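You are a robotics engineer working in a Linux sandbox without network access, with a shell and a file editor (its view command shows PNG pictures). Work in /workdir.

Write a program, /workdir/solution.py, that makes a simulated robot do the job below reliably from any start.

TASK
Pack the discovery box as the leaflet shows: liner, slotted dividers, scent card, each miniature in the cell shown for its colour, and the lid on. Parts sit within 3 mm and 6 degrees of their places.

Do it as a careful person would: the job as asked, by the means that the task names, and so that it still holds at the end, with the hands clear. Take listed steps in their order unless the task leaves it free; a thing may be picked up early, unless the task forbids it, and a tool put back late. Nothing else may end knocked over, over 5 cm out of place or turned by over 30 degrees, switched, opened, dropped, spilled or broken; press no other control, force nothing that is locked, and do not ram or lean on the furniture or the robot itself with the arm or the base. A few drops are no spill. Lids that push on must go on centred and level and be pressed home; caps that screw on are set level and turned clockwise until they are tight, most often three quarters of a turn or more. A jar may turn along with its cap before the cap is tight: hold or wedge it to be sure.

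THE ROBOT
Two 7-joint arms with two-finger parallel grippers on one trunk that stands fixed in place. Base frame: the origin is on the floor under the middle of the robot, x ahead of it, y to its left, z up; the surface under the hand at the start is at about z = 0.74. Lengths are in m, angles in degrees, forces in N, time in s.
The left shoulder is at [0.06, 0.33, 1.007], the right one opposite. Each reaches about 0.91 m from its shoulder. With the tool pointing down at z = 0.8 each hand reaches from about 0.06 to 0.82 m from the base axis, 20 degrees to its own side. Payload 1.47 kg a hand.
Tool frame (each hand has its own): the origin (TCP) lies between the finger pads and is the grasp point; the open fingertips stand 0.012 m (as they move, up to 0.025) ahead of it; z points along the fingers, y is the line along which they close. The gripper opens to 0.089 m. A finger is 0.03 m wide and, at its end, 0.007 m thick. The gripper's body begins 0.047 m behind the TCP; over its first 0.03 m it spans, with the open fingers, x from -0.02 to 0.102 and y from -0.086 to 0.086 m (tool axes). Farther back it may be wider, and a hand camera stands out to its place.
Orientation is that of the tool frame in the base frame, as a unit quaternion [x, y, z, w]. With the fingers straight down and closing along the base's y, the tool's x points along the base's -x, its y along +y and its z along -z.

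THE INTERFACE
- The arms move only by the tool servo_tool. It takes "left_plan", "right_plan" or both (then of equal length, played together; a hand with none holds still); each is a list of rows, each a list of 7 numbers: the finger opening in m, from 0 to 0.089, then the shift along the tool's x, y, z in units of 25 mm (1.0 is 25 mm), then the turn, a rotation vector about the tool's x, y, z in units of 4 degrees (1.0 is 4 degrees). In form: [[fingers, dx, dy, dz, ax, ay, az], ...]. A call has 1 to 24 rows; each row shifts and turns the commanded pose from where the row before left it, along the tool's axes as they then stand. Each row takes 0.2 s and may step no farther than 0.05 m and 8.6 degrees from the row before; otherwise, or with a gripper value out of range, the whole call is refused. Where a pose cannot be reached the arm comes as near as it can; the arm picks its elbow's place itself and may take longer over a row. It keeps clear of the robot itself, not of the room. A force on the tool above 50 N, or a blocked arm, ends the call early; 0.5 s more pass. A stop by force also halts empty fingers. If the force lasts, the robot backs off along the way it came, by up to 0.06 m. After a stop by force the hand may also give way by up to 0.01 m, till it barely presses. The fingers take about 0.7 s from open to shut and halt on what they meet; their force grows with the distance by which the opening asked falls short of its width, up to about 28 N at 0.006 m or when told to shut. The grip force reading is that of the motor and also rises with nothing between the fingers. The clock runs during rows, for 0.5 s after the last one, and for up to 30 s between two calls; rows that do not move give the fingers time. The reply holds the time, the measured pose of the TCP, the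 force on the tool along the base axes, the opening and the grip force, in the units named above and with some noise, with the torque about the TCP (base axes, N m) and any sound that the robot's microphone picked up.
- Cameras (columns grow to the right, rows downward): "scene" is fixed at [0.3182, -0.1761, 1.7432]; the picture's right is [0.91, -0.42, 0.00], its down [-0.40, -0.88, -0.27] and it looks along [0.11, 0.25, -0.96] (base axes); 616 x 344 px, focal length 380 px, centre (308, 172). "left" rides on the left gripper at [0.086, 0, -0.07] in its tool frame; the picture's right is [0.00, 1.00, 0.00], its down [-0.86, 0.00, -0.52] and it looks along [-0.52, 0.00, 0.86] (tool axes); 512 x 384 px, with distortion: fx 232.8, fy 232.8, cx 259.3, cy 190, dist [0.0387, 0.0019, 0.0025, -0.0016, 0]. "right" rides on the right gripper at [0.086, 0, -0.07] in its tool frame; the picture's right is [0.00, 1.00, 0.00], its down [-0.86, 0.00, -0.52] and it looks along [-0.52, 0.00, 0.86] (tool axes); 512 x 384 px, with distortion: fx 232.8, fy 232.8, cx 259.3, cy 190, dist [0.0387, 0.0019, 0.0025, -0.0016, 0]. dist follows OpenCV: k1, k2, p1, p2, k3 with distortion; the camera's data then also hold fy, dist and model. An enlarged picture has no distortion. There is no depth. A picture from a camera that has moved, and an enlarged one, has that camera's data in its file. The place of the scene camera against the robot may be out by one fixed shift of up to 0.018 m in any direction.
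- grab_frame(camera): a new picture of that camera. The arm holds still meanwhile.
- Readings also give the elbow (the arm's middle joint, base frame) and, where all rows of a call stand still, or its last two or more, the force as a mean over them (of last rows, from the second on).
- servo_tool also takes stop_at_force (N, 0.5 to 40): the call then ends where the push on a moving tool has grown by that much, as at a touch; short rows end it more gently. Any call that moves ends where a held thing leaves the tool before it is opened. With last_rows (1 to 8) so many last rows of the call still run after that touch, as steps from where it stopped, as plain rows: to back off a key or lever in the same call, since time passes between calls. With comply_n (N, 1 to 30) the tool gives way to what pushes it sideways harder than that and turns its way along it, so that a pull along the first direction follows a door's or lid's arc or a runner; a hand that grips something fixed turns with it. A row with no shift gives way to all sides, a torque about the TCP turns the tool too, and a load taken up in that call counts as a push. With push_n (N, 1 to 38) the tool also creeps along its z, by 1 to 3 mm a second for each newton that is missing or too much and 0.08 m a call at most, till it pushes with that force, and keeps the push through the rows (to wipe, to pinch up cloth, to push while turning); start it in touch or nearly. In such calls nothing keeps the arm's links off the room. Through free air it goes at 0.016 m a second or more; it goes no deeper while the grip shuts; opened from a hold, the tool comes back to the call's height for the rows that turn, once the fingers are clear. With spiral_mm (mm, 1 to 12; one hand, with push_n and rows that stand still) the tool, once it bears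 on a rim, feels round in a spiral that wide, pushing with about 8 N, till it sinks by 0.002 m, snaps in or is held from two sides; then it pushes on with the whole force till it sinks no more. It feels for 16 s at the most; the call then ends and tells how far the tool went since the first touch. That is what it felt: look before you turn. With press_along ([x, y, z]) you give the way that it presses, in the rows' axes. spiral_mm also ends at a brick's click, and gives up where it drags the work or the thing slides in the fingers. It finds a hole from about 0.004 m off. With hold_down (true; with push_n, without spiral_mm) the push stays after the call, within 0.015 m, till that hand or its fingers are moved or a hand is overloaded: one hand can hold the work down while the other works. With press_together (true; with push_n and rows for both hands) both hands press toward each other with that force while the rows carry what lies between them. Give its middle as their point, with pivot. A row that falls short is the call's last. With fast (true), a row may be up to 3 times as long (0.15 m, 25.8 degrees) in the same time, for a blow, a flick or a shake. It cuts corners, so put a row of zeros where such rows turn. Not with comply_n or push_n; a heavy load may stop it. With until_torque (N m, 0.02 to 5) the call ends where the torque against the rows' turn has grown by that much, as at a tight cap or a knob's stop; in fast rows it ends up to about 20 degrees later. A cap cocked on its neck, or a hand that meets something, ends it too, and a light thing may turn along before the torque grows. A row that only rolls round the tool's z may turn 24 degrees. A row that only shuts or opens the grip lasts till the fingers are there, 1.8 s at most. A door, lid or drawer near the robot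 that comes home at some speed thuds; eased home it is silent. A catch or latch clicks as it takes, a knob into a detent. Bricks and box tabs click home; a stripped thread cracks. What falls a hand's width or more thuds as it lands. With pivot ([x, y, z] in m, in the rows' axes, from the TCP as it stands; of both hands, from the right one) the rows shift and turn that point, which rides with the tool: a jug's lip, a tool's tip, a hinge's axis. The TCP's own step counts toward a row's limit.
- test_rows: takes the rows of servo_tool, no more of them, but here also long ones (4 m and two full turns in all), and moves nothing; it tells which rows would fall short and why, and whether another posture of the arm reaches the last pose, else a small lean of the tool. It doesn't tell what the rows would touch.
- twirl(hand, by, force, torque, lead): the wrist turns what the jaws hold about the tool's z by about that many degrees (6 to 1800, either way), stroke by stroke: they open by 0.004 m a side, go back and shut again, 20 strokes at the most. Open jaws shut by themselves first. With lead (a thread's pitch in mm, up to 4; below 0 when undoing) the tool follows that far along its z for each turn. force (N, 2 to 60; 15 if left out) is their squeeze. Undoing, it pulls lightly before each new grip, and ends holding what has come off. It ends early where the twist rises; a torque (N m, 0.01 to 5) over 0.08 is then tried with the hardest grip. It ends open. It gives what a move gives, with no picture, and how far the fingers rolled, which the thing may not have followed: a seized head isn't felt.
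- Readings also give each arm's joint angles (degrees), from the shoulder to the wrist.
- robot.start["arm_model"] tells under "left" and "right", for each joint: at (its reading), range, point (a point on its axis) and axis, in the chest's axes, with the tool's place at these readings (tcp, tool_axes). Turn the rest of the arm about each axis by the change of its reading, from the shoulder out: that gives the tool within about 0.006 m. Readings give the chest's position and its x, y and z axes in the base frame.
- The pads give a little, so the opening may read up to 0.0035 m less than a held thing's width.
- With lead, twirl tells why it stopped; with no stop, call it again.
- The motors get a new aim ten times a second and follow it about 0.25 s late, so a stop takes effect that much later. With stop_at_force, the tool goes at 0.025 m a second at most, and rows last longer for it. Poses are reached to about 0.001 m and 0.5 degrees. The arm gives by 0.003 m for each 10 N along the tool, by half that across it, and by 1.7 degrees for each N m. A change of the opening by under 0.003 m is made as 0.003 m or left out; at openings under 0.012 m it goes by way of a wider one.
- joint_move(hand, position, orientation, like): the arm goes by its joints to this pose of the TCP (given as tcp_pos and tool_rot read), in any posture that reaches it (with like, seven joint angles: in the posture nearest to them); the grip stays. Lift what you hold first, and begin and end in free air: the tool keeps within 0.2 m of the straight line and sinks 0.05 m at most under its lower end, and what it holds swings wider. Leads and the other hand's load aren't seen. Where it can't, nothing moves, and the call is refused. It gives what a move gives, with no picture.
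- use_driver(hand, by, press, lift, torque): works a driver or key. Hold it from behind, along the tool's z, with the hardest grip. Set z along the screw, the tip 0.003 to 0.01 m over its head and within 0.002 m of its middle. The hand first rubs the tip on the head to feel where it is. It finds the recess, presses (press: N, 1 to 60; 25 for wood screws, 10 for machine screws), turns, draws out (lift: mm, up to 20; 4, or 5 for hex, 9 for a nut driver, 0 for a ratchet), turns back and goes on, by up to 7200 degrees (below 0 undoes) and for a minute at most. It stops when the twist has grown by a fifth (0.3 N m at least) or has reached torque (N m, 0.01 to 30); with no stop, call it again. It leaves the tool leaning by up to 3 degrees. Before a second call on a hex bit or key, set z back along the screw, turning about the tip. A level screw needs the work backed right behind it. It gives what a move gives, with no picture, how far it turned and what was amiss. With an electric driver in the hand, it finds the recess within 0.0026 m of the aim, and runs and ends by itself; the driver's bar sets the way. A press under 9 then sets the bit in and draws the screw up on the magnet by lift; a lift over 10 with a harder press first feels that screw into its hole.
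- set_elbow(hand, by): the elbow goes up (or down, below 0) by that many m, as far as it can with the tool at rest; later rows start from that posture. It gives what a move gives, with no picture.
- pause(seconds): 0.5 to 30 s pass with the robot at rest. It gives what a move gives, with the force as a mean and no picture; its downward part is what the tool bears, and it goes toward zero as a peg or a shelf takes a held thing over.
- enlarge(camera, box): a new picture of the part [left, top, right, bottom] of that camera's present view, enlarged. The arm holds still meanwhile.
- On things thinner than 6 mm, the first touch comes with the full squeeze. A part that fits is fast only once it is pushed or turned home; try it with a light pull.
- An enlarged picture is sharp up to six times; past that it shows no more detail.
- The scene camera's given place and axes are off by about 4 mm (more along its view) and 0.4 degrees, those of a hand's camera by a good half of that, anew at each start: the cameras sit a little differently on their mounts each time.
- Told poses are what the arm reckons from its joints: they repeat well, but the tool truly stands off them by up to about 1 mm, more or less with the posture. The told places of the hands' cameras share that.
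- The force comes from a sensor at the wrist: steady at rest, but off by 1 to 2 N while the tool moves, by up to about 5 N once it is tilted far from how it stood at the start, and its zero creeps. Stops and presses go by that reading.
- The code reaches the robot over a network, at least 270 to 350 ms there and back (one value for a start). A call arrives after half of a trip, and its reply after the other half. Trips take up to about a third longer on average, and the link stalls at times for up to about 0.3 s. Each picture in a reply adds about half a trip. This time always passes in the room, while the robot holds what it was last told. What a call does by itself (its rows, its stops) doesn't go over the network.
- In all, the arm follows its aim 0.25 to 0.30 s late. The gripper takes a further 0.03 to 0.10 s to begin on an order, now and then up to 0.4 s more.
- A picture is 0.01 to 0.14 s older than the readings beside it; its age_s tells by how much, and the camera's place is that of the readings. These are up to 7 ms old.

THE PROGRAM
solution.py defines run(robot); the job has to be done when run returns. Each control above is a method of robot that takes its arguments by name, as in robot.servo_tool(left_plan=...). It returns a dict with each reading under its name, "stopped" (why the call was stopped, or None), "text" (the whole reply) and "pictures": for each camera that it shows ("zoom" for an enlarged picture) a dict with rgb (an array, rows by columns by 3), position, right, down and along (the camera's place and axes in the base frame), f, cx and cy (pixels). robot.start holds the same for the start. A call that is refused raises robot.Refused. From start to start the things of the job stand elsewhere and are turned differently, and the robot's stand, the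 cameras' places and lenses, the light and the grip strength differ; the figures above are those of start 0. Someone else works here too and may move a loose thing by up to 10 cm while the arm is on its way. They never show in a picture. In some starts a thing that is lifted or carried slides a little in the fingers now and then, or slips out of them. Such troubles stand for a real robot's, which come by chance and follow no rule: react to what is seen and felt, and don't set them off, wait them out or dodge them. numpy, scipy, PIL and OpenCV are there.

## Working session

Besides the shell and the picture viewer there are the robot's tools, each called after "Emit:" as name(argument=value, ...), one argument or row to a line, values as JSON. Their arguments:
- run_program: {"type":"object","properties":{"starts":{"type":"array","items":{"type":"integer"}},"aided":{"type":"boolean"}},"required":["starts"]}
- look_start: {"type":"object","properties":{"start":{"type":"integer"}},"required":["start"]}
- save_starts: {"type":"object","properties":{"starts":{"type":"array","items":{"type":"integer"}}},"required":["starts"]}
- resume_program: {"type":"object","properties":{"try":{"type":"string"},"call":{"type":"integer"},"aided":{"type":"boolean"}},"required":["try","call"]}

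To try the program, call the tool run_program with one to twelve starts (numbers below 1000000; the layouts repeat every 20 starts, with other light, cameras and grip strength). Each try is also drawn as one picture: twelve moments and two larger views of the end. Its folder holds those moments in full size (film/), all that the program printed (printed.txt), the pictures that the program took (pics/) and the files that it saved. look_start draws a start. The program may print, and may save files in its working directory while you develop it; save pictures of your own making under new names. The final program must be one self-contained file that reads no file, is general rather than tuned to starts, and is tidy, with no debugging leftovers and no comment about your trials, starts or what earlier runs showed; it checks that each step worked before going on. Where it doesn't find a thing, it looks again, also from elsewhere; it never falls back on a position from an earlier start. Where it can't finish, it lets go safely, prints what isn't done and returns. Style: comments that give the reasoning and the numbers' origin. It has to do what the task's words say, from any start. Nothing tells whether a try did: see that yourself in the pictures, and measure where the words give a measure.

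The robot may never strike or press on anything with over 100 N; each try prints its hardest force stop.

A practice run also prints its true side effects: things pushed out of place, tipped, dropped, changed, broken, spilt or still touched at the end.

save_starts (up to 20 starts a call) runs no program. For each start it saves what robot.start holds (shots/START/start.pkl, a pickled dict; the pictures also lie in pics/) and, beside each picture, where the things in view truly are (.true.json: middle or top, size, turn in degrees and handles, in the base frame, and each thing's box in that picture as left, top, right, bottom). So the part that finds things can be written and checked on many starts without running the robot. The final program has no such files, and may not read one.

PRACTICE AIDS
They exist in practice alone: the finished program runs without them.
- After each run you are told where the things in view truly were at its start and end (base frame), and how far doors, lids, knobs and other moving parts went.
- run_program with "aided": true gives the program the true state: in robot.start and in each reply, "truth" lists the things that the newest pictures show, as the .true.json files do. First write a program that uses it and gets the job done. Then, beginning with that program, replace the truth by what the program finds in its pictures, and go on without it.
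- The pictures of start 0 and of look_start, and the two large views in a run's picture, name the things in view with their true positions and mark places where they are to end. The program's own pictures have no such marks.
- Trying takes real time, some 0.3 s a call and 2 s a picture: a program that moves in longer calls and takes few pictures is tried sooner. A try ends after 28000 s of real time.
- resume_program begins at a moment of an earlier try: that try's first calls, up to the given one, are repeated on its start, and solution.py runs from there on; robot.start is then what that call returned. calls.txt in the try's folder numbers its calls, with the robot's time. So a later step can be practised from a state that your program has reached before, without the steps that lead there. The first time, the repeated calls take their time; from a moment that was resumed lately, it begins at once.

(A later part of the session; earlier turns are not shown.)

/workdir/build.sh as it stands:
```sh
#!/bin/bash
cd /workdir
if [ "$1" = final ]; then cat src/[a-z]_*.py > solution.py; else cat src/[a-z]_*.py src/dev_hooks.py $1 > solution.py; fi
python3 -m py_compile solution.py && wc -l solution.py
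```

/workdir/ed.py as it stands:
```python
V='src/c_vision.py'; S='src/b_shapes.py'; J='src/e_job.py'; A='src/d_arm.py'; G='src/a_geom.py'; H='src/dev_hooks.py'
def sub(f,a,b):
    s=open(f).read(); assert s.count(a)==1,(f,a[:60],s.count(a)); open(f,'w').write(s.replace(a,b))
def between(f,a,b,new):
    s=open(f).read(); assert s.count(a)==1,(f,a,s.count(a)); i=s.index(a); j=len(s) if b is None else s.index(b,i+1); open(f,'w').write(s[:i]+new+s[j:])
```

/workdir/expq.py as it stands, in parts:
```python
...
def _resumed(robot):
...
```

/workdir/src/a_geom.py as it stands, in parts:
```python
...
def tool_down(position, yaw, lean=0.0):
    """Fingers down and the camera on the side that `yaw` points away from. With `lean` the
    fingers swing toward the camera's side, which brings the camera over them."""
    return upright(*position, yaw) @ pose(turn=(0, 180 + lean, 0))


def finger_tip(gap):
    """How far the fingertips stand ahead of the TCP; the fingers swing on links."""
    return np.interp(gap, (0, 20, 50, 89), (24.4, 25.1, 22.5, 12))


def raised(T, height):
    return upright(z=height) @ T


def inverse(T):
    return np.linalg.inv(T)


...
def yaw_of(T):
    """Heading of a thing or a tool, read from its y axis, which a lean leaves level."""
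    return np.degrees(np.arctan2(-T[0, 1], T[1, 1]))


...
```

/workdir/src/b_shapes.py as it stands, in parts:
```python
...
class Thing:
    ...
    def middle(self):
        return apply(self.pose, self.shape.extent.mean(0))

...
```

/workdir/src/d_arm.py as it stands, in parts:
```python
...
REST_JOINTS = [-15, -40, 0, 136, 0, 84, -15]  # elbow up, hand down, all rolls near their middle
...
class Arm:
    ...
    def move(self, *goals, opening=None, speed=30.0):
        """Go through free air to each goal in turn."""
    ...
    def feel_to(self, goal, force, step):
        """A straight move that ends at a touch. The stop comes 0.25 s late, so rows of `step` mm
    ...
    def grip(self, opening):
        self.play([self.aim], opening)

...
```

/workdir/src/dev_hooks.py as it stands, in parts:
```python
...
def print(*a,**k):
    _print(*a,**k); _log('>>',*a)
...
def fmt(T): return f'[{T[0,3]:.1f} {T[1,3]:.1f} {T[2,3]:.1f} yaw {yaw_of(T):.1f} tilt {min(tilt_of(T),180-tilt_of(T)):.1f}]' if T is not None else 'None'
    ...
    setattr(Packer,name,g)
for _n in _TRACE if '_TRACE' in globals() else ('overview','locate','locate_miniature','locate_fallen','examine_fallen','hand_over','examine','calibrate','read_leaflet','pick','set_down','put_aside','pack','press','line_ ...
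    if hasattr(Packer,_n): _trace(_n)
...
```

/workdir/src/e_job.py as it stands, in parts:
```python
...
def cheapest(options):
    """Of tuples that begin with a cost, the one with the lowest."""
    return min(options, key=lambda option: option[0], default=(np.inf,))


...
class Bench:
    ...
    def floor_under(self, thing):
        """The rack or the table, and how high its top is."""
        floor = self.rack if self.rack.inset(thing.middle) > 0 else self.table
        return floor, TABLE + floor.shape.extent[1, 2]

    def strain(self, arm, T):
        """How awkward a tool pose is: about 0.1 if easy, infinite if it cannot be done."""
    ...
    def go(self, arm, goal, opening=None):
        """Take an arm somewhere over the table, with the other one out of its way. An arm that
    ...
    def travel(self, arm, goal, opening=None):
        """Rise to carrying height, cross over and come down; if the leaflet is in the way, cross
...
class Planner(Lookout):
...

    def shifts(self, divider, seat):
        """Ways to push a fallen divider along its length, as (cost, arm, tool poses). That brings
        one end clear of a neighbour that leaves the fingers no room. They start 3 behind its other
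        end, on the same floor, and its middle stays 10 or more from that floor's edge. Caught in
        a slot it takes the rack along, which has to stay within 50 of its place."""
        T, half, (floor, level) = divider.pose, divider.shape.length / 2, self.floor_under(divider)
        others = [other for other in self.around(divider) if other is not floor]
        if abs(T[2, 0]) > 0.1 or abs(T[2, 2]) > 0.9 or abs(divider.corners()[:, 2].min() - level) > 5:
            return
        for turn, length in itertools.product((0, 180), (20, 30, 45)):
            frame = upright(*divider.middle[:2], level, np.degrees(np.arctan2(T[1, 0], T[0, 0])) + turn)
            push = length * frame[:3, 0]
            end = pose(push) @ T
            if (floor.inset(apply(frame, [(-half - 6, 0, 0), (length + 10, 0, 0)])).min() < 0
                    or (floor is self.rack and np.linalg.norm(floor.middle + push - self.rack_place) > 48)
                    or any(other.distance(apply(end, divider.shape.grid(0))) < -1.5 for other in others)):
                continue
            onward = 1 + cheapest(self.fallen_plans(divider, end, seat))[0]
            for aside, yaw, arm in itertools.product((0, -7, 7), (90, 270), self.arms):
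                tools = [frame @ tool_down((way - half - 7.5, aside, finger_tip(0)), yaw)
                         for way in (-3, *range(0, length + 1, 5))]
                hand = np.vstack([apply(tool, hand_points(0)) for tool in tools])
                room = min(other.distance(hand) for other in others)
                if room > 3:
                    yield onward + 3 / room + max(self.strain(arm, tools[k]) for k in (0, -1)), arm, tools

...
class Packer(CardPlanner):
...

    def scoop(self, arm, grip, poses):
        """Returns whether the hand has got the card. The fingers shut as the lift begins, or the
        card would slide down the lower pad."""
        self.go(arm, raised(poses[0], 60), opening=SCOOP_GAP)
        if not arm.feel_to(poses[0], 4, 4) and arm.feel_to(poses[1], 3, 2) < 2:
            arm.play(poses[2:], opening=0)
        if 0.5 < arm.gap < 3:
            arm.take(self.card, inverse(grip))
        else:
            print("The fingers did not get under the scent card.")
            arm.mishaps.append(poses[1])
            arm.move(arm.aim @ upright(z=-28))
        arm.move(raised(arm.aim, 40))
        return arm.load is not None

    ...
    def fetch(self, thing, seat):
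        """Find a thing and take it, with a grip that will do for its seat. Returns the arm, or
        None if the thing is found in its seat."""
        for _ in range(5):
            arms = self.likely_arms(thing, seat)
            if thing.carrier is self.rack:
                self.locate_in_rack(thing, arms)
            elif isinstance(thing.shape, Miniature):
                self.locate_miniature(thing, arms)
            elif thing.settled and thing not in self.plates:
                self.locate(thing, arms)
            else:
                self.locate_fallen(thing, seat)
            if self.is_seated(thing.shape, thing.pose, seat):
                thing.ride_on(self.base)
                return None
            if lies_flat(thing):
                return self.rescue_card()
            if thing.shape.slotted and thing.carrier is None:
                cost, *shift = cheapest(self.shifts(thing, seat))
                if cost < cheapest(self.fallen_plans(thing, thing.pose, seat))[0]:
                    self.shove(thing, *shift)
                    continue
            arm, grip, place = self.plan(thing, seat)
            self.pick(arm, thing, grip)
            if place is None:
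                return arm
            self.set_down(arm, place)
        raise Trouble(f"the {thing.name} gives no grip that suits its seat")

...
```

```bash
cd /workdir; cat > p2.py <<'E'
from ed import *
sub(J,'''    def scoop(self, arm, grip, poses):''','''    def unhook(self, divider):
        """Squeeze a caught divider against its neighbour: its lower edge leaves the slot, and when
        the fingers open it slides down flat."""
        foot = (*divider.middle[:2], self.floor_under(divider)[1] + finger_tip(45))
        _, arm, T = cheapest((self.strain(arm, T), arm, T) for arm in self.arms for turn in (0, 180)
                             for T in [tool_down(foot, yaw_of(self.rack.pose) + turn)])
        self.go(arm, raised(T, 65), opening=45)
        if not arm.feel_to(raised(T, 6), 4, 4):
            arm.feel_to(raised(T, -4), 2, 0.7)
            arm.grip(0)
            arm.grip(50)
        arm.move(raised(T, 65))

    def scoop(self, arm, grip, poses):''')
sub(J,'''    def shifts(self, divider, seat):''','''    def is_caught(self, divider):
        """Whether it leans from a slot on the plate in the next one: by 61 degrees, give or take
        12, and within its play along the slot."""
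        T = inverse(self.rack.pose) @ divider.pose
        return (self.floor_under(divider)[0] is self.rack and abs(T[0, 0]) > 0.99
                and 0.29 < abs(T[2, 2]) < 0.66 and abs(T[0, 3]) < 4.5)

    def shifts(self, divider, seat):''')
sub(J,"itertools.product((0, -7, 7), (90, 270), self.arms)","itertools.product((0, -7, 7, -11, 11), (90, 270), self.arms)")
sub(J,"yield onward + 3 / room + max(self.strain(arm, tools[k]) for k in (0, -1)), arm, tools",
"""strain = max(self.strain(arm, tools[k]) for k in (0, -1))
                    yield onward + strain + 3 / room + abs(aside) / 20, arm, tools""")
sub(J,'''                cost, *shift = cheapest(self.shifts(thing, seat))
''','''                if self.is_caught(thing):
                    self.unhook(thing)
                    continue
                cost, *shift = cheapest(self.shifts(thing, seat))
''')
sub(H,"'rescue_card','shove',","'rescue_card','unhook','shove',")
E
python3 p2.py; ./build.sh drop5.py; awk 'length>110' src/[a-z]_*.py
```

```text
2704 solution.py
```

Emit:
run_program(
  starts=[1002,1005,1008],
  aided=true,
)

```text
start 1002: the program ran to its end; ended at 1016 s after 327 calls; force stops 0; side effects: none; picture: runs/056_start1002/film.png
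truly, at the start (base frame, m): discovery box middle [0.672, 0.069, 0.757], turned -47.0 degrees; grooved liner middle [0.681, 0.295, 0.76], turned 178.0 degrees; black divider middle [0.387, 0.3, 0.77], turned -94.0 degrees; yellow divider middle [0.447, 0.297, 0.77], turned -94.0 degrees; black divider middle [0.417, 0.299, 0.77], turned -94.0 degrees; yellow divider middle [0.477, 0.295, 0.77], turned -94.0 degrees; scent card middle [0.507, 0.293, 0.773], turned -94.0 degrees; red miniature middle [0.881, -0.165, 0.768], turned -71.0 degrees; orange miniature middle [0.403, -0.234, 0.768], turned -30.0 degrees; yellow miniature middle [0.462, -0.003, 0.768], turned -49.0 degrees; green miniature middle [0.678, -0.338, 0.768], turned 115.0 degrees; teal miniature middle [0.456, -0.142, 0.768], turned -1.0 degrees; blue miniature middle [0.576, -0.358, 0.768], turned 50.0 degrees; purple miniature middle [0.648, -0.136, 0.768], turned -104.0 degrees; pink miniature middle [0.403, -0.122, 0.768], turned -165.0 degrees; white miniature middle [0.563, -0.265, 0.768], turned -18.0 degrees
truly, at the end (base frame, m): discovery box middle [0.672, 0.07, 0.757], turned -47.0 degrees; grooved liner middle [0.673, 0.069, 0.766], turned 134.0 degrees; black divider middle [0.664, 0.06, 0.764], turned 134.0 degrees; yellow divider middle [0.6, 0.232, 0.758], turned 0.0 degrees; black divider middle [0.688, 0.083, 0.764], turned 134.0 degrees; yellow divider middle [0.477, 0.294, 0.77], turned -93.0 degrees; scent card middle [0.507, 0.292, 0.773], turned -94.0 degrees; red miniature middle [0.881, -0.165, 0.768], turned -71.0 degrees; orange miniature middle [0.403, -0.234, 0.768], turned -30.0 degrees; yellow miniature middle [0.462, -0.003, 0.768], turned -49.0 degrees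; green miniature middle [0.678, -0.338, 0.768], turned 115.0 degrees; teal miniature middle [0.456, -0.142, 0.768], turned -1.0 degrees; blue miniature middle [0.576, -0.358, 0.768], turned 50.0 degrees; purple miniature middle [0.648, -0.136, 0.768], turned -104.0 degrees; pink miniature middle [0.403, -0.122, 0.768], turned -165.0 degrees; white miniature middle [0.563, -0.265, 0.768], turned -18.0 degrees
Trouble: the first black divider slipped out of the fingers.
Trouble: the second black divider slipped out of the fingers.
Trouble: the first yellow divider slipped out of the fingers.
Trouble: the left hand did not arrive (156 mm short).
Trouble: the left hand did not arrive (156 mm short).
Trouble: the left hand did not arrive (156 mm short).
Trouble: the left hand did not arrive (154 mm short).
Trouble: the left hand did not arrive (156 mm short).
Trouble: the left hand did not arrive (157 mm short).
Trouble: the left hand did not arrive (156 mm short).
Not done: the first yellow divider could not be packed. Not packed: first yellow divider, second yellow divider, scent card, red miniature, orange miniature, yellow miniature, green miniature, teal miniature, blue miniature, purple miniature, pink miniature, white miniature, lid.

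start 1005: the program ran to its end; ended at 2548 s after 728 calls; force stops 1, the hardest at 50 N; side effects: none; picture: runs/056_start1005/film.png
truly, at the start (base frame, m): discovery box middle [0.58, 0.019, 0.757], turned 0.0 degrees; grooved liner middle [0.629, 0.227, 0.761], turned 48.0 degrees; black divider middle [0.364, 0.312, 0.77], turned -99.0 degrees; yellow divider middle [0.424, 0.302, 0.77], turned -99.0 degrees; black divider middle [0.394, 0.307, 0.77], turned -99.0 degrees; yellow divider middle [0.453, 0.298, 0.77], turned -99.0 degrees; scent card middle [0.483, 0.293, 0.773], turned -99.0 degrees; red miniature middle [0.643, -0.112, 0.768], turned 61.0 degrees; orange miniature middle [0.575, -0.302, 0.768], turned 151.0 degrees; yellow miniature middle [0.374, 0.0, 0.768], turned 83.0 degrees; green miniature middle [0.708, 0.087, 0.768], turned -135.0 degrees; teal miniature middle [0.509, -0.202, 0.768], turned 170.0 degrees; blue miniature middle [0.567, -0.359, 0.768], turned 44.0 degrees; purple miniature middle [0.503, 0.146, 0.77], turned -46.0 degrees; pink miniature middle [0.388, -0.062, 0.768], turned 5.0 degrees; white miniature middle [0.484, -0.03, 0.77], turned 8.0 degrees
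truly, at the end (base frame, m): discovery box middle [0.58, 0.019, 0.757], turned 0.0 degrees; grooved liner middle [0.58, 0.019, 0.766], turned 0.0 degrees; black divider middle [0.579, 0.032, 0.764], turned -180.0 degrees; yellow divider middle [0.394, 0.264, 0.77], turned -97.0 degrees; black divider middle [0.579, -0.001, 0.764], turned -180.0 degrees; yellow divider middle [0.41, 0.261, 0.77], turned -97.0 degrees; scent card middle [0.439, 0.261, 0.773], turned -97.0 degrees; red miniature middle [0.643, -0.112, 0.768], turned 61.0 degrees; orange miniature middle [0.575, -0.302, 0.768], turned 151.0 degrees; yellow miniature middle [0.374, 0.0, 0.768], turned 83.0 degrees; green miniature middle [0.708, 0.087, 0.768], turned -135.0 degrees; teal miniature middle [0.509, -0.202, 0.768], turned 170.0 degrees; blue miniature middle [0.567, -0.359, 0.768], turned 44.0 degrees; purple miniature middle [0.503, 0.146, 0.77], turned -46.0 degrees; pink miniature middle [0.388, -0.062, 0.768], turned 5.0 degrees; white miniature middle [0.484, -0.03, 0.77], turned 8.0 degrees
Trouble: the first black divider slipped out of the fingers.
Trouble: the second black divider slipped out of the fingers.
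Trouble: the first yellow divider slipped out of the fingers.
Trouble: the first yellow divider gives no grip that suits its seat.
Trouble: the first yellow divider gives no grip that suits its seat.
Trouble: the first yellow divider gives no grip that suits its seat.
Trouble: the first yellow divider gives no grip that suits its seat.
Trouble: the first yellow divider gives no grip that suits its seat.
Trouble: the first yellow divider gives no grip that suits its seat.
Trouble: the first yellow divider gives no grip that suits its seat.
Not done: the first yellow divider could not be packed. Not packed: first yellow divider, second yellow divider, scent card, red miniature, orange miniature, yellow miniature, green miniature, teal miniature, blue miniature, purple miniature, pink miniature, white miniature, lid.

start 1008: the program ran to its end; ended at 2819 s after 849 calls; force stops 0; side effects: none; picture: runs/056_start1008/film.png
truly, at the start (base frame, m): discovery box middle [0.609, 0.033, 0.757], turned 144.0 degrees; grooved liner middle [0.59, 0.209, 0.76], turned 151.0 degrees; black divider middle [0.336, 0.203, 0.77], turned -93.0 degrees; yellow divider middle [0.396, 0.2, 0.77], turned -93.0 degrees; black divider middle [0.366, 0.202, 0.77], turned -93.0 degrees; yellow divider middle [0.426, 0.198, 0.77], turned -93.0 degrees; scent card middle [0.456, 0.197, 0.773], turned -93.0 degrees; red miniature middle [0.599, -0.225, 0.768], turned 83.0 degrees; orange miniature middle [0.613, -0.145, 0.77], turned 7.0 degrees; yellow miniature middle [0.382, -0.171, 0.768], turned 147.0 degrees; green miniature middle [0.342, -0.007, 0.768], turned 33.0 degrees; teal miniature middle [0.646, -0.333, 0.768], turned 27.0 degrees; blue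 miniature middle [0.522, -0.182, 0.768], turned 41.0 degrees; purple miniature middle [0.488, 0.036, 0.77], turned 26.0 degrees; pink miniature middle [0.467, -0.075, 0.77], turned 120.0 degrees; white miniature middle [0.568, -0.345, 0.768], turned -71.0 degrees
truly, at the end (base frame, m): discovery box middle [0.609, 0.033, 0.757], turned 145.0 degrees; grooved liner middle [0.609, 0.032, 0.766], turned -35.0 degrees; black divider middle [0.617, 0.043, 0.764], turned 144.0 degrees; yellow divider middle [0.62, 0.02, 0.764], turned -125.0 degrees; black divider middle [0.597, 0.016, 0.764], turned 145.0 degrees; yellow divider middle [0.393, 0.182, 0.77], turned -86.0 degrees; scent card middle [0.41, 0.183, 0.773], turned -86.0 degrees; red miniature middle [0.599, -0.225, 0.768], turned 83.0 degrees; orange miniature middle [0.613, -0.145, 0.77], turned 7.0 degrees; yellow miniature middle [0.382, -0.171, 0.768], turned 147.0 degrees; green miniature middle [0.342, -0.007, 0.768], turned 33.0 degrees; teal miniature middle [0.646, -0.333, 0.768], turned 27.0 degrees; blue miniature middle [0.522, -0.182, 0.768], turned 41.0 degrees; purple miniature middle [0.488, 0.036, 0.77], turned 26.0 degrees; pink miniature middle [0.467, -0.075, 0.77], turned 120.0 degrees; white miniature middle [0.568, -0.345, 0.768], turned -71.0 degrees
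Trouble: the first black divider slipped out of the fingers.
Trouble: the fingers missed the first black divider.
The rack is not where it was; looking for it.
The rack is not where it was; looking for it.
Trouble: the second black divider is not in its slot.
Trouble: the second black divider slipped out of the fingers.
Trouble: the first yellow divider slipped out of the fingers.
Trouble: the second yellow divider slipped out of the fingers.
Trouble: the second yellow divider gives no grip that suits its seat.
Trouble: the second yellow divider gives no grip that suits its seat.
Trouble: the second yellow divider gives no grip that suits its seat.
Trouble: the second yellow divider gives no grip that suits its seat.
Trouble: the second yellow divider gives no grip that suits its seat.
Trouble: the second yellow divider gives no grip that suits its seat.
Trouble: the second yellow divider gives no grip that suits its seat.
Not done: the second yellow divider could not be packed. Not packed: second yellow divider, scent card, red miniature, orange miniature, yellow miniature, green miniature, teal miniature, blue miniature, purple miniature, pink miniature, white miniature, lid.
```

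```bash
cd /workdir; cat > lq.sh <<'E'
#!/bin/bash
sed -n "/^${2:-DROP}/,\$p" $1/log.txt | grep "^DROP\|^>>\|TRUE\|shifts\|^shove\|plan \|^unhook\|STOP\|^hand_over" | cut -c1-150 | sed 's/place None.*//; s/ j=.*//; s/tool \[[^]]*tilt/tilt/; s/0\.\([0-9][0-9][0-9]\)/\1/g'
E
chmod +x lq.sh; ./lq.sh runs/056_start1002 | head -50; echo; ./lq.sh runs/056_start1005 "DROP first yellow" | head -30; echo;  ./lq.sh runs/056_start1008 | head -64
```

```text
DROP first black divider
>> Trouble: the first black divider slipped out of the fingers.
   TRUE [([392, 294, 763], -92.0, 90), ([417, 299, 0.77], -94.0, 0)]
   shifts 76 best 5.2 direct 9.5 in rack [5.33, -54.64, 24.17] tilt 90
shove first black divider left  c97
   TRUE [([392, 251, 763], -91.0, 90), ([417, 299, 0.77], -94.0, 0)]
   shifts 0 best inf direct 3.8 in rack [49.11, -52.24, 23.49] tilt 90
   plan left span 36 tilt 20.0] effort 0.8 
hand_over left  c118
hand_over right  c127
   plan left span 2 tilt 0.6] effort 0.3 
DROP second black divider
>> Trouble: the second black divider slipped out of the fingers.
   TRUE [([664, 0.06, 764], 133.0, 0), ([0.4, 0.3, 763], -89.0, 90)]
   shifts 120 best 5.4 direct 6.8 in rack [-0.26, -47.33, 21.89] tilt 90
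shove second black divider left  c173
   TRUE [([664, 0.06, 764], 133.0, 0), ([402, 257, 763], -89.0, 90)]
   shifts 0 best inf direct 3.9 in rack [42.92, -43.28, 21.56] tilt 90
   plan left span 36 tilt 24.9] effort 0.9 
hand_over left  c194
hand_over right  c202
   plan left span 2 tilt 0.7] effort 0.3 
DROP first yellow divider
>> Trouble: the first yellow divider slipped out of the fingers.
   TRUE [([457, 289, 776], -93.0, 34), ([477, 295, 0.77], -94.0, 0)]
   shifts 36 best 2.8 direct 6.1 in rack [6.86, 9.93, 35.74] tilt 38
shove first yellow divider left  c248
   TRUE [([455, 246, 763], -93.0, 90), ([477, 294, 0.77], -94.0, 0)]
   shifts 0 best inf direct 3.3 in rack [49.17, 9.86, 22.24] tilt 90
   plan left span 36 tilt 0.4] effort 0.3 
hand_over left  c267
hand_over right  c276
>> Trouble: the left hand did not arrive (156 mm short).
>> Trouble: the left hand did not arrive (156 mm short).
>> Trouble: the left hand did not arrive (156 mm short).
>> Trouble: the left hand did not arrive (154 mm short).
>> Trouble: the left hand did not arrive (156 mm short).
>> Trouble: the left hand did not arrive (157 mm short).
>> Trouble: the left hand did not arrive (156 mm short).
>> Not done: the first yellow divider could not be packed. Not packed: first yellow divider, second yellow divider, scent card, red miniature, orange 

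DROP first yellow divider
>> Trouble: the first yellow divider slipped out of the fingers.
   TRUE [([443, 302, 0.77], -98.0, 60), ([459, 0.3, 0.77], -98.0, 4)]
unhook first yellow divider c244
   TRUE [([0.44, 303, 0.77], -98.0, 60), ([457, 0.3, 0.77], -98.0, 4)]
unhook first yellow divider c258
   TRUE [([0.44, 303, 0.77], -98.0, 60), ([456, 0.3, 0.77], -98.0, 4)]
unhook first yellow divider c272
   TRUE [([438, 303, 0.77], -97.0, 61), ([454, 301, 0.77], -97.0, 4)]
unhook first yellow divider c286
   TRUE [([437, 303, 0.77], -97.0, 60), ([454, 301, 0.77], -97.0, 4)]
unhook first yellow divider c300
>> Trouble: the first yellow divider gives no grip that suits its seat.
   TRUE [([436, 303, 0.77], -97.0, 61), ([453, 301, 0.77], -97.0, 4)]
unhook first yellow divider c314
   TRUE [([436, 303, 0.77], -97.0, 60), ([452, 301, 0.77], -97.0, 4)]
   shifts 48 best 5.9 direct 12.5 in rack [0.04, 13.75, 23.71] tilt 80
shove first yellow divider left  c328
   TRUE [([427, 258, 0.77], -100.0, 61), ([444, 258, 0.77], -100.0, 4)]
unhook first yellow divider c342
   TRUE [([425, 259, 0.77], -99.0, 60), ([442, 258, 0.77], -99.0, 4)]
unhook first yellow divider c355
   TRUE [([422, 0.26, 0.77], -99.0, 60), ([439, 259, 0.77], -99.0, 4)]
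unhook first yellow divider c369
>> Trouble: the first yellow divider gives no grip that suits its seat.
   TRUE [([421, 0.26, 0.77], -99.0, 60), ([438, 259, 0.77], -99.0, 4)]
unhook first yellow divider c383
   TRUE [([0.42, 0.26, 0.77], -98.0, 60), ([436, 259, 0.77], -98.0, 4)]
unhook first yellow divider c397
   TRUE [([419, 0.26, 0.77], -98.0, 61), ([436, 259, 0.77], -98.0, 4)]

DROP first black divider
>> Trouble: the first black divider slipped out of the fingers.
   TRUE [([347, 202, 763], -93.0, 90), ([367, 202, 0.77], -93.0, 4)]
   shifts 72 best 6.5 direct 8.6 in rack [0.65, -49.64, 22.74] tilt 90
shove first black divider left  c108
   TRUE [([346, 172, 763], -93.0, 90), ([367, 0.2, 0.77], -93.0, 2)]
   shifts 12 best 5.5 direct 6.7 in rack [29.86, -49.36, 22.07] tilt 90
shove first black divider left  c124
   TRUE [([346, 167, 763], -93.0, 90), ([367, 199, 0.77], -93.0, 4)]
   shifts 0 best inf direct 7.1 in rack [35.04, -49.45, 21.74] tilt 90
   plan left span 36 tilt 0.2] effort 4.1 
>> Trouble: the fingers missed the first black divider.
   TRUE [([347, 166, 763], -92.0, 90), ([368, 199, 0.77], -92.0, 1)]
   shifts 0 best inf direct 8.8 in rack [35.36, -49.51, 22.61] tilt 90
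   plan left span 36 tilt 25.0] effort 5.8 
hand_over left  c158
>> The rack is not where it was; looking for it.
>> The rack is not where it was; looking for it.
>> Trouble: the second black divider is not in its slot.
   TRUE [([616, 043, 764], 144.0, 0), ([392, 136, 763], -79.0, 90)]
   shifts 0 best inf direct 3.1 in rack [50.37, -20.13, 21.42] tilt 90
   plan left span 36 tilt 31.6] effort 0.1 
hand_over left  c221
DROP second black divider
>> Trouble: the second black divider slipped out of the fingers.
   TRUE [([616, 043, 764], 144.0, 0), ([0.46, -007, 743], 175.0, 90)]
   shifts 108 best 4.4 direct 4.1 in rack [194.92, 44.35, -0.17] tilt 90
   plan right span 36 tilt 0.4] effort 1.1 
hand_over right  c249
   plan left span 2 tilt 4.2] effort 0.1 
DROP first yellow divider
>> Trouble: the first yellow divider slipped out of the fingers.
   TRUE [([419, 191, 763], -90.0, 90), ([438, 186, 0.77], -90.0, 0)]
   shifts 36 best 5.3 direct 7.2 in rack [-7.24, 9.94, 22.67] tilt 90
shove first yellow divider left  c289
   TRUE [([419, 235, 763], -92.0, 90), ([439, 188, 0.77], -90.0, 0)]
   shifts 0 best inf direct 3.9 in rack [-50.78, 9.41, 22.66] tilt 90
   plan left span 36 tilt 24.5] effort 0.9 
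hand_over left  c309
   plan left span 2 tilt 0.7] effort 0.1 
DROP second yellow divider
>> Trouble: the second yellow divider slipped out of the fingers.
   TRUE [([0.62, 0.02, 764], -125.0, 0), ([453, 184, 0.77], -90.0, 61)]
unhook second yellow divider c400
   TRUE [([0.62, 0.02, 764], -125.0, 0), ([451, 184, 0.77], -90.0, 60)]
unhook second yellow divider c413
   TRUE [([0.62, 0.02, 764], -125.0, 0), ([0.45, 185, 0.77], -90.0, 60)]
unhook second yellow divider c426
   TRUE [([0.62, 0.02, 764], -125.0, 0), ([448, 185, 0.77], -90.0, 60)]
unhook second yellow divider c439
   TRUE [([0.62, 0.02, 764], -125.0, 0), ([446, 184, 0.77], -90.0, 60)]
unhook second yellow divider c452
>> Trouble: the second yellow divider gives no grip that suits its seat.
   TRUE [([0.62, 0.02, 764], -125.0, 0), ([445, 185, 0.77], -90.0, 60)]
unhook second yellow divider c465
   TRUE [([0.62, 0.02, 764], -125.0, 0), ([443, 185, 0.77], -90.0, 60)]
unhook second yellow divider c478
   TRUE [([0.62, 0.02, 764], -125.0, 0), ([441, 185, 0.77], -89.0, 60)]
unhook second yellow divider c491
   TRUE [([0.62, 0.02, 764], -125.0, 0), ([0.44, 185, 0.77], -89.0, 60)]
unhook second yellow divider c504
   TRUE [([0.62, 0.02, 764], -125.0, 0), ([438, 185, 0.77], -89.0, 60)]
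unhook second yellow divider c517
>> Trouble: the second yellow divider gives no grip that suits its seat.
```

```bash
cd /workdir; sed -n '/^hand_over left  c267/,$p' runs/056_start1002/log.txt | cut -c1-200 | head -30; echo; sed -n '/^unhook first yellow divider c244/,$p' runs/056_start1005/log.txt | grep "feel\|unhook" | cut -c1-150| head -12; sed -n '276,292p' runs/056_start1002/calls.txt
```

```text
hand_over left  c267 j=[115, -51, -95, 135, -63, 61, -32] [453.6 208.6 803.5 yaw 87.0 tilt 0.3]
   fit034 Plate m=1.00 n=64 [436.9 247.8 884.1 yaw 141.3 tilt 89.7] d=[-0.67, 0.22, -0.88, 0.42, -0.1, -0.16] 
   feel r 1003>972 short=0.0 err=[-0.4, 0.5, 0.5] dF=[0.0, 0.0, 0.0] dQ=[0.02, 0.0, 0.01] gap=16.0 c273
hand_over right  c276 j=[-64, -32, 76, 130, 82, 76, -24] [449.5 -22.7 971.3 yaw 179.8 tilt 45.5]
   feel l 950>950 short=0.0 err=[0.3, -0.5, 0.9] dF=[0.0, -0.1, 0.0] dQ=[-0.0, 0.01, 0.0] gap=16.0 c283
line_up left  c286 j=[109, -106, -101, 142, -35, 20, -143] [449.8 30.1 950.8 yaw 89.4 tilt 89.9]
   joint_move [-14.3, -39.6, -0.3, 135.7, 0.0, 83.7, -14.7] [0.3305, -0.4002, 1.06] c289
>> Trouble: the left hand did not arrive (156 mm short).
line_up left  c294 j=[175, -63, -107, 51, 121, -94, -106] [569.2 171.1 948.3 yaw -149.0 tilt 0.4]
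>> Trouble: the left hand did not arrive (156 mm short).
line_up left  c297 j=[175, -63, -107, 50, 121, -94, -106] [570.7 171.4 949.5 yaw -148.5 tilt 0.8]
>> Trouble: the left hand did not arrive (156 mm short).
line_up left  c300 j=[175, -63, -107, 50, 121, -95, -106] [569.8 171.7 948.1 yaw -148.8 tilt 0.4]
>> Trouble: the left hand did not arrive (154 mm short).
line_up left  c303 j=[175, -63, -106, 50, 120, -94, -106] [571.3 170.4 947.2 yaw -149.0 tilt 0.7]
>> Trouble: the left hand did not arrive (156 mm short).
line_up left  c306 j=[176, -63, -107, 50, 121, -95, -106] [570.3 171.5 948.2 yaw -148.9 tilt 0.3]
>> Trouble: the left hand did not arrive (157 mm short).
line_up left  c309 j=[175, -63, -108, 51, 122, -94, -106] [569.4 173.0 948.2 yaw -149.1 tilt 0.4]
>> Trouble: the left hand did not arrive (156 mm short).
>> Not done: the first yellow divider could not be packed. Not packed: first yellow divider, second yellow divider, scent card, red miniature, orange miniature, yellow miniature, green miniature, teal
put_aside left c312 j=[175, -63, -108, 50, 122, -94, -106] [570.1 171.9 948.6 yaw -149.0 tilt 0.6]
set_down left  c312 j=[175, -63, -108, 50, 122, -94, -106] [570.1 171.9 948.6 yaw -149.0 tilt 0.6]
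   feel l 858>804 short=0.0 err=[-0.6, 0.1, 0.2] dF=[0.1, 0.0, -0.3] dQ=[-0.01, -0.01, 0.0] gap=2.1 c314
   feel l 804>780 short=7.9 err=[0.1, 0.4, 7.9] dF=[0.1, 0.2, 0.5] dQ=[0.02, 0.0, -0.02] gap=2.1 c315
   joint_move [-14.3, -39.4, -0.1, 135.6, -0.2, 83.8, -14.2] [0.3306, 0.3999, 1.0598] c319
real 759s cpu 104s

unhook first yellow divider c244
   feel l 850>791 short=0.0 err=[0.3, -0.1, 0.4] dF=[0.8, -0.1, 0.1] dQ=[0.12, -0.01, 0.0] gap=44.8 c247
   feel l 791>781 short=4.9 err=[0.1, -0.1, 4.9] dF=[-0.2, 0.7, 0.4] dQ=[-0.03, -0.06, 0.02] gap=44.8 c248
unhook first yellow divider c258
   feel l 850>791 short=0.0 err=[-0.3, 0.1, 0.5] dF=[0.4, -0.2, -0.1] dQ=[0.03, 0.04, -0.0] gap=45.2 c261
   feel l 791>781 short=4.7 err=[0.3, 0.1, 4.7] dF=[-0.1, 0.5, 0.3] dQ=[-0.01, -0.09, 0.01] gap=45.2 c262
unhook first yellow divider c272
   feel l 850>791 short=0.0 err=[0.1, -0.4, -0.2] dF=[-0.3, 0.1, 0.0] dQ=[-0.05, -0.0, -0.02] gap=44.8 c275
   feel l 791>781 short=4.7 err=[0.2, -0.3, 4.7] dF=[-0.1, 0.0, 0.7] dQ=[0.0, -0.0, 0.02] gap=44.8 c276
unhook first yellow divider c286
   feel l 850>791 short=0.0 err=[0.4, -0.2, 0.6] dF=[0.2, -0.4, -0.2] dQ=[0.04, 0.06, -0.02] gap=44.4 c289
   feel l 791>781 short=4.9 err=[0.4, -0.5, 4.9] dF=[-0.4, 0.3, 0.1] dQ=[-0.05, -0.03, 0.01] gap=44.4 c290
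276 868.4 s servo_tool
277 872.5 s servo_tool
278 873.9 s servo_tool
279 879.7 s servo_tool
280 884.8 s servo_tool
281 890.8 s servo_tool
282 894.9 s servo_tool
283 899.6 s servo_tool
284 900.9 s servo_tool
285 902.3 s servo_tool
286 903.8 s servo_tool
287 907.1 s servo_tool
288 911.5 s servo_tool
289 914.8 s joint_move
290 920.5 s servo_tool
291 922.2 s servo_tool
292 923.8 s servo_tool
```

View /workdir/runs/056_start1002/film.png

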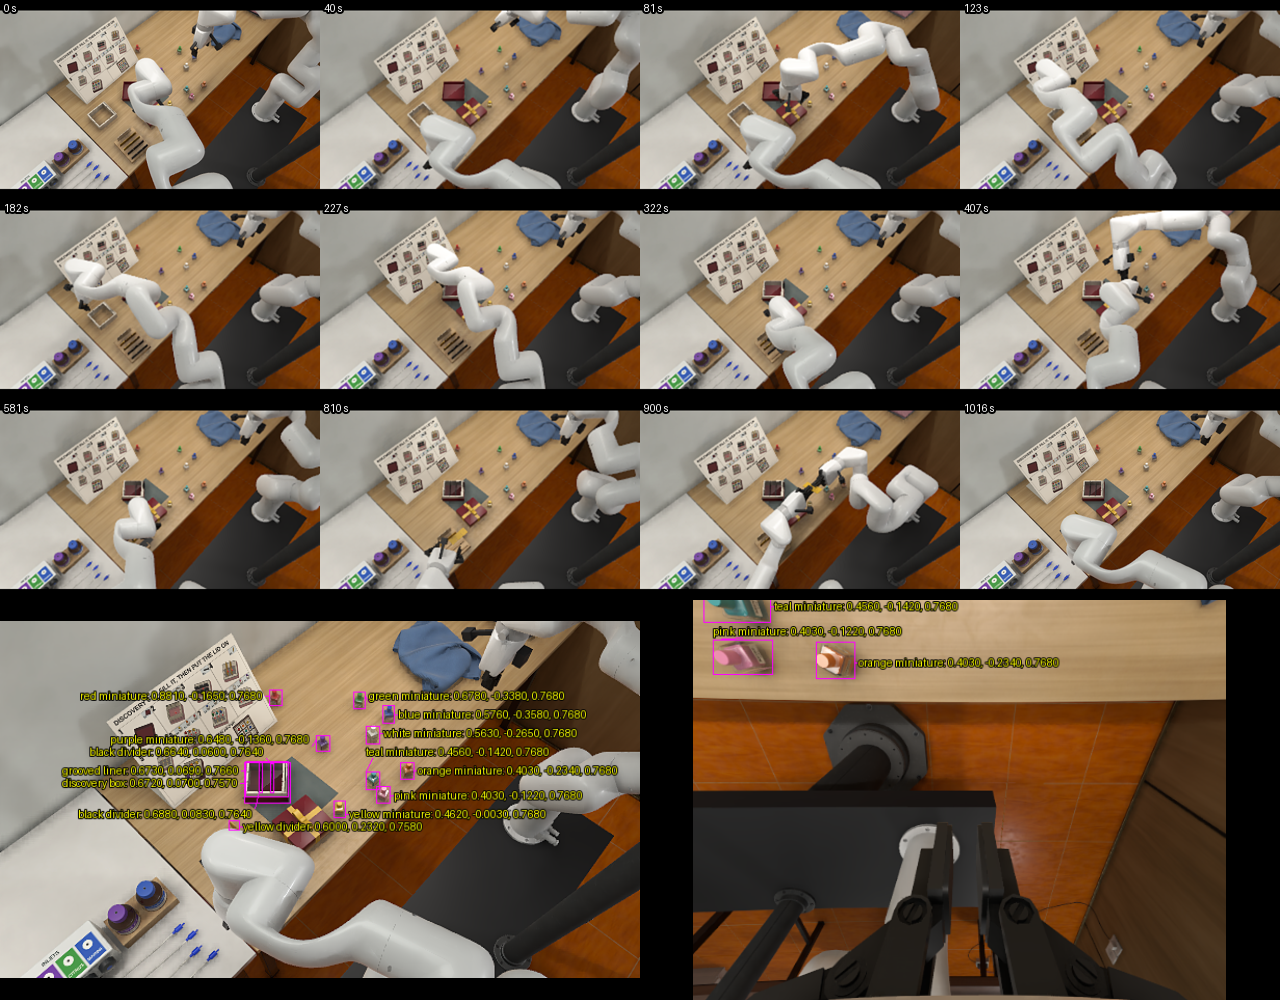

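```bash
cd /workdir; cat expq_base.py > expq.py; cat >> expq.py <<'E'

def jm(a,T,like):
    try:
        a.reading=a.robot.joint_move(hand=a.side,position=list(T[:3,3]/1000),like=like,orientation=list(Rotation.from_matrix(T[:3,:3]).as_quat())); a.aim=a.pose
        print('ok',np.round(a.joints),fmt(a.pose)); return True
    except a.robot.Refused as e:
        print('refused',str(e)[:230]); return False
def run(robot):
    P,spy=_resumed(robot); a=P.left; a.opening=0
    print(np.round(a.joints),fmt(a.pose))
    try: P.travel(a,a.rest)
    except Short as e: print(e)
    print(np.round(a.joints),fmt(a.pose))
    if jm(a,a.rest,REST_JOINTS): return
    for pos,lean in (((330,400,1160),0),((430,400,1160),-45),((480,400,1200),-80),((330,200,1200),0),((330,560,1100),0)):
        T=tool_down(pos,180,lean); print(pos,lean,T[:3,2].round(2))
        if jm(a,T,REST_JOINTS): break
    jm(a,a.rest,REST_JOINTS)
E
./build.sh expq.py
```

```text
2709 solution.py
```

Emit:
resume_program(
  try="056_start1002",
  call=294,
)

```text
start 1002: the program ran to its end; ended at 944 s after 2 calls; force stops 0; side effects: none; picture: runs/057_start1002/film.png
truly, at the start (base frame, m): discovery box middle [0.672, 0.069, 0.757], turned -47.0 degrees; grooved liner middle [0.681, 0.295, 0.76], turned 178.0 degrees; black divider middle [0.387, 0.3, 0.77], turned -94.0 degrees; yellow divider middle [0.447, 0.297, 0.77], turned -94.0 degrees; black divider middle [0.417, 0.299, 0.77], turned -94.0 degrees; yellow divider middle [0.477, 0.295, 0.77], turned -94.0 degrees; scent card middle [0.507, 0.293, 0.773], turned -94.0 degrees; red miniature middle [0.881, -0.165, 0.768], turned -71.0 degrees; orange miniature middle [0.403, -0.234, 0.768], turned -30.0 degrees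; yellow miniature middle [0.462, -0.003, 0.768], turned -49.0 degrees; green miniature middle [0.678, -0.338, 0.768], turned 115.0 degrees; teal miniature middle [0.456, -0.142, 0.768], turned -1.0 degrees; blue miniature middle [0.576, -0.358, 0.768], turned 50.0 degrees; purple miniature middle [0.648, -0.136, 0.768], turned -104.0 degrees; pink miniature middle [0.403, -0.122, 0.768], turned -165.0 degrees; white miniature middle [0.563, -0.265, 0.768], turned -18.0 degrees
truly, at the end (base frame, m): discovery box middle [0.673, 0.07, 0.757], turned -47.0 degrees; grooved liner middle [0.673, 0.071, 0.766], turned 133.0 degrees; black divider middle [0.384, 0.254, 0.763], turned -98.0 degrees; yellow divider middle [0.436, 0.266, 0.77], turned -98.0 degrees; black divider middle [0.406, 0.27, 0.77], turned -98.0 degrees; yellow divider middle [0.466, 0.263, 0.77], turned -98.0 degrees; scent card middle [0.496, 0.261, 0.773], turned -98.0 degrees; red miniature middle [0.881, -0.165, 0.768], turned -71.0 degrees; orange miniature middle [0.403, -0.234, 0.768], turned -30.0 degrees; yellow miniature middle [0.462, -0.003, 0.768], turned -49.0 degrees; green miniature middle [0.678, -0.338, 0.768], turned 115.0 degrees; teal miniature middle [0.456, -0.142, 0.768], turned -1.0 degrees; blue miniature middle [0.576, -0.358, 0.768], turned 50.0 degrees; purple miniature middle [0.648, -0.136, 0.768], turned -104.0 degrees; pink miniature middle [0.403, -0.122, 0.768], turned -165.0 degrees; white miniature middle [0.563, -0.265, 0.768], turned -18.0 degrees
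[ 175.  -55. -123.   47.  138.  -95. -113.] [559.4 202.5 986.1 yaw -146.8 tilt 1.9]
[  77.  -36.  -58.  115.  150.  -87. -153.] [328.6 399.7 1061.0 yaw -179.9 tilt 0.3]
ok [-14. -40.  -1. 136.  -0.  84. -14.] [329.7 400.3 1060.3 yaw 180.0 tilt 0.3]
```

```bash
cd /workdir; sed -n '289,320p' runs/056_start1002/calls.txt | tr '\n' ';'; grep -h -c "joint_move" runs/048_*/log.txt | tr '\n' ' '; grep -h "refus" runs/*/calls.txt | sort | uniq -c | sort -rn | head
```

```text
289 914.8 s joint_move;290 920.5 s servo_tool;291 922.2 s servo_tool;292 923.8 s servo_tool;293 928.5 s servo_tool;294 932.5 s servo_tool;295 934.0 s servo_tool;296 938.0 s servo_tool;297 942.1 s servo_tool;298 943.6 s servo_tool;299 947.5 s servo_tool;300 951.7 s servo_tool;301 953.2 s servo_tool;302 957.0 s servo_tool;303 961.1 s servo_tool;304 962.6 s servo_tool;305 966.5 s servo_tool;306 970.8 s servo_tool;307 972.3 s servo_tool;308 976.1 s servo_tool;309 980.4 s servo_tool;310 981.9 s servo_tool;311 985.7 s servo_tool;312 990.5 s servo_tool;313 994.7 s servo_tool;314 998.4 s servo_tool;315 1003.1 s servo_tool;316 1004.8 s servo_tool;317 1006.4 s servo_tool;318 1010.7 s servo_tool;319 1016.1 s joint_move;4 4 4 3 2 3 5 4 3 8 3 1 
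```

```bash
cd /workdir; cat expq_base.py > expq.py; cat >> expq.py <<'E'

def jm(a,T,like):
    try:
        a.reading=a.robot.joint_move(hand=a.side,position=list(T[:3,3]/1000),like=like,orientation=list(Rotation.from_matrix(T[:3,:3]).as_quat())); a.aim=a.pose
        print('ok',np.round(a.joints),fmt(a.pose)); return True
    except a.robot.Refused as e:
        print('refused',str(e)[:330]); return False
def run(robot):
    P,spy=_resumed(robot); a=P.left; a.opening=0
    T=tool_down((436,266,788-17+24.5),-98-90+0)
    T=tool_down((436,266,788-17+24.5),-98)
    P.travel(a,raised(T,50),opening=14); print(np.round(a.joints))
    print(a.feel_to(T,4,3)); a.grip(0); print('gap',a.gap); a.move(raised(T,80))
    try: P.travel(a,a.rest)
    except Short as e: print(e)
    print(np.round(a.joints),fmt(a.pose),a.gap)
    if jm(a,a.rest,REST_JOINTS): return
    for pos,lean in (((330,400,1160),0),((430,400,1160),45),((430,400,1160),-45),((480,400,1200),80),((330,200,1200),0),((330,560,1100),0)):
        T=tool_down(pos,180,lean); print(pos,lean,T[:3,2].round(2))
        if jm(a,T,REST_JOINTS): break
    jm(a,a.rest,REST_JOINTS)
E
./build.sh expq.py
```

```text
2712 solution.py
```

Emit:
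resume_program(
  try="056_start1002",
  call=294,
)

```text
start 1002: the program ran to its end; ended at 953 s after 13 calls; force stops 0; side effects: set upper is still touched; picture: runs/058_start1002/film.png
truly, at the start (base frame, m): discovery box middle [0.672, 0.069, 0.757], turned -47.0 degrees; grooved liner middle [0.681, 0.295, 0.76], turned 178.0 degrees; black divider middle [0.387, 0.3, 0.77], turned -94.0 degrees; yellow divider middle [0.447, 0.297, 0.77], turned -94.0 degrees; black divider middle [0.417, 0.299, 0.77], turned -94.0 degrees; yellow divider middle [0.477, 0.295, 0.77], turned -94.0 degrees; scent card middle [0.507, 0.293, 0.773], turned -94.0 degrees; red miniature middle [0.881, -0.165, 0.768], turned -71.0 degrees; orange miniature middle [0.403, -0.234, 0.768], turned -30.0 degrees; yellow miniature middle [0.462, -0.003, 0.768], turned -49.0 degrees; green miniature middle [0.678, -0.338, 0.768], turned 115.0 degrees; teal miniature middle [0.456, -0.142, 0.768], turned -1.0 degrees; blue miniature middle [0.576, -0.358, 0.768], turned 50.0 degrees; purple miniature middle [0.648, -0.136, 0.768], turned -104.0 degrees; pink miniature middle [0.403, -0.122, 0.768], turned -165.0 degrees; white miniature middle [0.563, -0.265, 0.768], turned -18.0 degrees
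truly, at the end (base frame, m): discovery box middle [0.673, 0.07, 0.757], turned -47.0 degrees; grooved liner middle [0.673, 0.071, 0.766], turned 133.0 degrees; black divider middle [0.383, 0.254, 0.763], turned -98.0 degrees; yellow divider middle [0.33, 0.4, 1.033], turned -180.0 degrees; black divider middle [0.405, 0.27, 0.77], turned -98.0 degrees; yellow divider middle [0.465, 0.264, 0.77], turned -97.0 degrees; red miniature middle [0.881, -0.165, 0.768], turned -71.0 degrees; orange miniature middle [0.403, -0.234, 0.768], turned -30.0 degrees; yellow miniature middle [0.462, -0.003, 0.768], turned -49.0 degrees; green miniature middle [0.678, -0.338, 0.768], turned 115.0 degrees; teal miniature middle [0.456, -0.142, 0.768], turned -1.0 degrees; blue miniature middle [0.576, -0.358, 0.768], turned 50.0 degrees; purple miniature middle [0.648, -0.136, 0.768], turned -104.0 degrees; pink miniature middle [0.403, -0.122, 0.768], turned -165.0 degrees; white miniature middle [0.563, -0.265, 0.768], turned -18.0 degrees; ribboned lid middle [0.501, 0.099, 0.77], turned -5.0 degrees
[ 145.  -32. -120.  114.  146.  -54.  -56.]
0.0
gap 2.1
[  85.  -44.  -58.  116.  144.  -91. -145.] [329.7 400.4 1060.4 yaw 180.0 tilt 0.4] 2.1
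refused it found no way there; nothing moved
(330, 400, 1160) 0 [-0.  0. -1.]
refused it found no way there; nothing moved
(430, 400, 1160) 45 [ 0.71 -0.   -0.71]
refused it found no way there; nothing moved
(430, 400, 1160) -45 [-0.71  0.   -0.71]
refused it found no way there; nothing moved
(480, 400, 1200) 80 [ 0.98 -0.   -0.17]
refused it found no way there; nothing moved
(330, 200, 1200) 0 [-0.  0. -1.]
refused it found no way there; nothing moved
(330, 560, 1100) 0 [-0.  0. -1.]
refused it found no way there; nothing moved
refused it found no way there; nothing moved
```

```bash
cd /workdir; grep -l "divider slipped" runs/0[0-4]*/printed.txt | while read f; do d=$(dirname $f); if ! grep -q DROP $d/log.txt 2>/dev/null; then echo $d; grep -A9 "divider slipped" $d/log.txt | grep "slipped\|loose\|plan\|>>" | head -4 | cut -c1-170; grep -B5 "divider slipped" $d/log.txt | grep "STOP\|feel" | tail -2| cut -c1-260; fi; done
```

```text
runs/016_start204
>> Trouble: the first yellow divider slipped out of the fingers.
>> Not done: the first yellow divider is not in its slot. Not packed: first yellow divider, second yellow divider, scent card, red miniature, orange miniature, yellow min
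   feel l 805>825 short=0.0 err=[-0.0, -0.2, 0.4] dF=[0.3, 0.5, -0.2] gap=2.0 c136
   STOP c137 stopped in row 14 (left hand): the held thing left the tool; the commanded pose is now the measured one [0.5566, 0.0371, 0.901] [0.3304, -0.4009, 1.0589] 0.0 0.0887
runs/025_start419
>> Trouble: the first black divider slipped out of the fingers.
   loose010 Plate m=0.98 n=90 [338.6 302.8 752.0 yaw -77.6 tilt 0.3] d=[0.0, 0.0, -0.0, -0.0, 0.0, -0.0] merit 0.92 mid [339. 303. 770.] slots 0.46
   plan left span 2 tool [343.1 283.1 802.4 yaw 102.4 tilt 0.3] effort 0.2 place None 0s
>> Trouble: the second yellow divider slipped out of the fingers.
   feel l 810>830 short=0.0 err=[0.2, 0.1, -0.5] dF=[-0.2, -0.4, -0.8] gap=2.2 c158
   STOP c159 stopped in row 24 (left hand): the held thing left the tool; the commanded pose is now the measured one [0.3663, 0.1426, 0.9045] [0.3292, -0.3998, 1.06] 0.0 0.0889
runs/026_start519
>> Trouble: the second yellow divider slipped out of the fingers.
   loose026 Plate m=1.00 n=87 [391.3 315.3 763.1 yaw -121.1 tilt 89.9] d=[-0.0, 0.0, 0.0, -0.0, 0.0, -0.0] merit 0.95 mid [409. 320. 763.] slots 0.00
   plan left span 36 tool [418.1 283.1 788.9 yaw 104.4 tilt 0.2] effort 3.6 place None 0s
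   feel l 798>818 short=0.0 err=[-0.5, -0.3, 0.1] dF=[-0.2, 0.1, -0.2] gap=2.0 c138
   STOP c139 stopped in row 5 (left hand): the held thing left the tool; the commanded pose is now the measured one [0.4264, 0.321, 0.9053] [0.3296, -0.4011, 1.06] 0.0 0.0888
runs/027_start603
>> Trouble: the first black divider slipped out of the fingers.
   loose015 Plate m=0.69 n=159 [441.9 130.8 790.8 yaw -152.8 tilt 89.9] d=[0.0, 0.0, 0.0, 0.0, -0.0, -0.0] merit 0.76 mid [460. 133. 791.] slots 3.61
   loose016 Plate m=0.85 n=160 [477.0 136.1 790.0 yaw 118.1 tilt 89.7] d=[0.0, 0.0, 0.0, -0.0, 0.0, -0.0] merit 0.95 mid [459. 134. 790.] slots -3.87
   plan left span 36 tool [462.4 111.9 815.8 yaw 98.0 tilt 0.3] effort 1.0 place None 0s
   feel l 792>812 short=0.0 err=[-0.3, 0.2, -1.4] dF=[0.1, -0.1, -0.4] gap=2.1 c89
   STOP c90 stopped in row 13 (left hand): the held thing left the tool; the commanded pose is now the measured one [0.4912, 0.0732, 0.9042] [0.3299, -0.3999, 1.06] 0.0 0.0888
runs/046_start910
>> Trouble: the second yellow divider slipped out of the fingers.
   loose027 Plate m=0.51 n=94 [494.8 137.5 759.1 yaw 113.7 tilt 52.1] d=[0.0, 0.0, -0.0, -0.0, 0.0, 0.0] merit 0.50 mid [481. 135. 770.] slots 1.73
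   loose028 Plate m=0.57 n=96 [469.1 130.9 758.3 yaw 103.5 tilt 16.6] d=[-0.0, 0.0, 0.0, 0.0, -0.0, -0.0] merit 0.55 mid [474. 132. 776.] slots -0.13
   loose029 Plate m=0.52 n=132 [495.8 138.7 762.9 yaw -77.8 tilt 64.1] d=[0.0, 0.0, -0.0, -0.0, 0.0, -0.0] merit 0.57 mid [480. 135. 771.] slots 3.30
   feel l 787>807 short=0.0 err=[-0.7, -0.5, 0.0] dF=[0.3, -0.8, -2.8] dQ=[-0.01, -0.02, -0.0] gap=35.5 c265
   STOP c268 stopped in row 12 (left hand): the held thing left the tool; the commanded pose is now the measured one [0.4595, 0.0718, 0.9284] [0.331, -0.4002, 1.0595] 0.0 0.0437
runs/048_start1005
>> Trouble: the first black divider slipped out of the fingers.
   loose010 Plate m=0.99 n=81 [362.9 313.4 761.2 yaw 80.9 tilt 62.1] d=[-0.0, 0.0, -0.0, -0.0, -0.0, -0.0] merit 0.94 mid [379. 311. 770.] slots 2.78
   plan left span 36 tool [367.8 264.0 792.9 yaw 80.9 tilt 26.2] effort 7.7 place None 0s
>> Trouble: the fingers missed the first black divider.
   feel l 792>812 short=0.0 err=[-0.8, 0.2, -0.4] dF=[-1.3, 0.1, -0.5] dQ=[-0.07, 0.07, 0.01] gap=2.0 c86
   STOP c87 stopped in row 7 (left hand): the held thing left the tool; the commanded pose is now the measured one [0.3694, 0.3035, 0.9041] [0.3301, -0.3999, 1.061] 0.0 0.0888
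```

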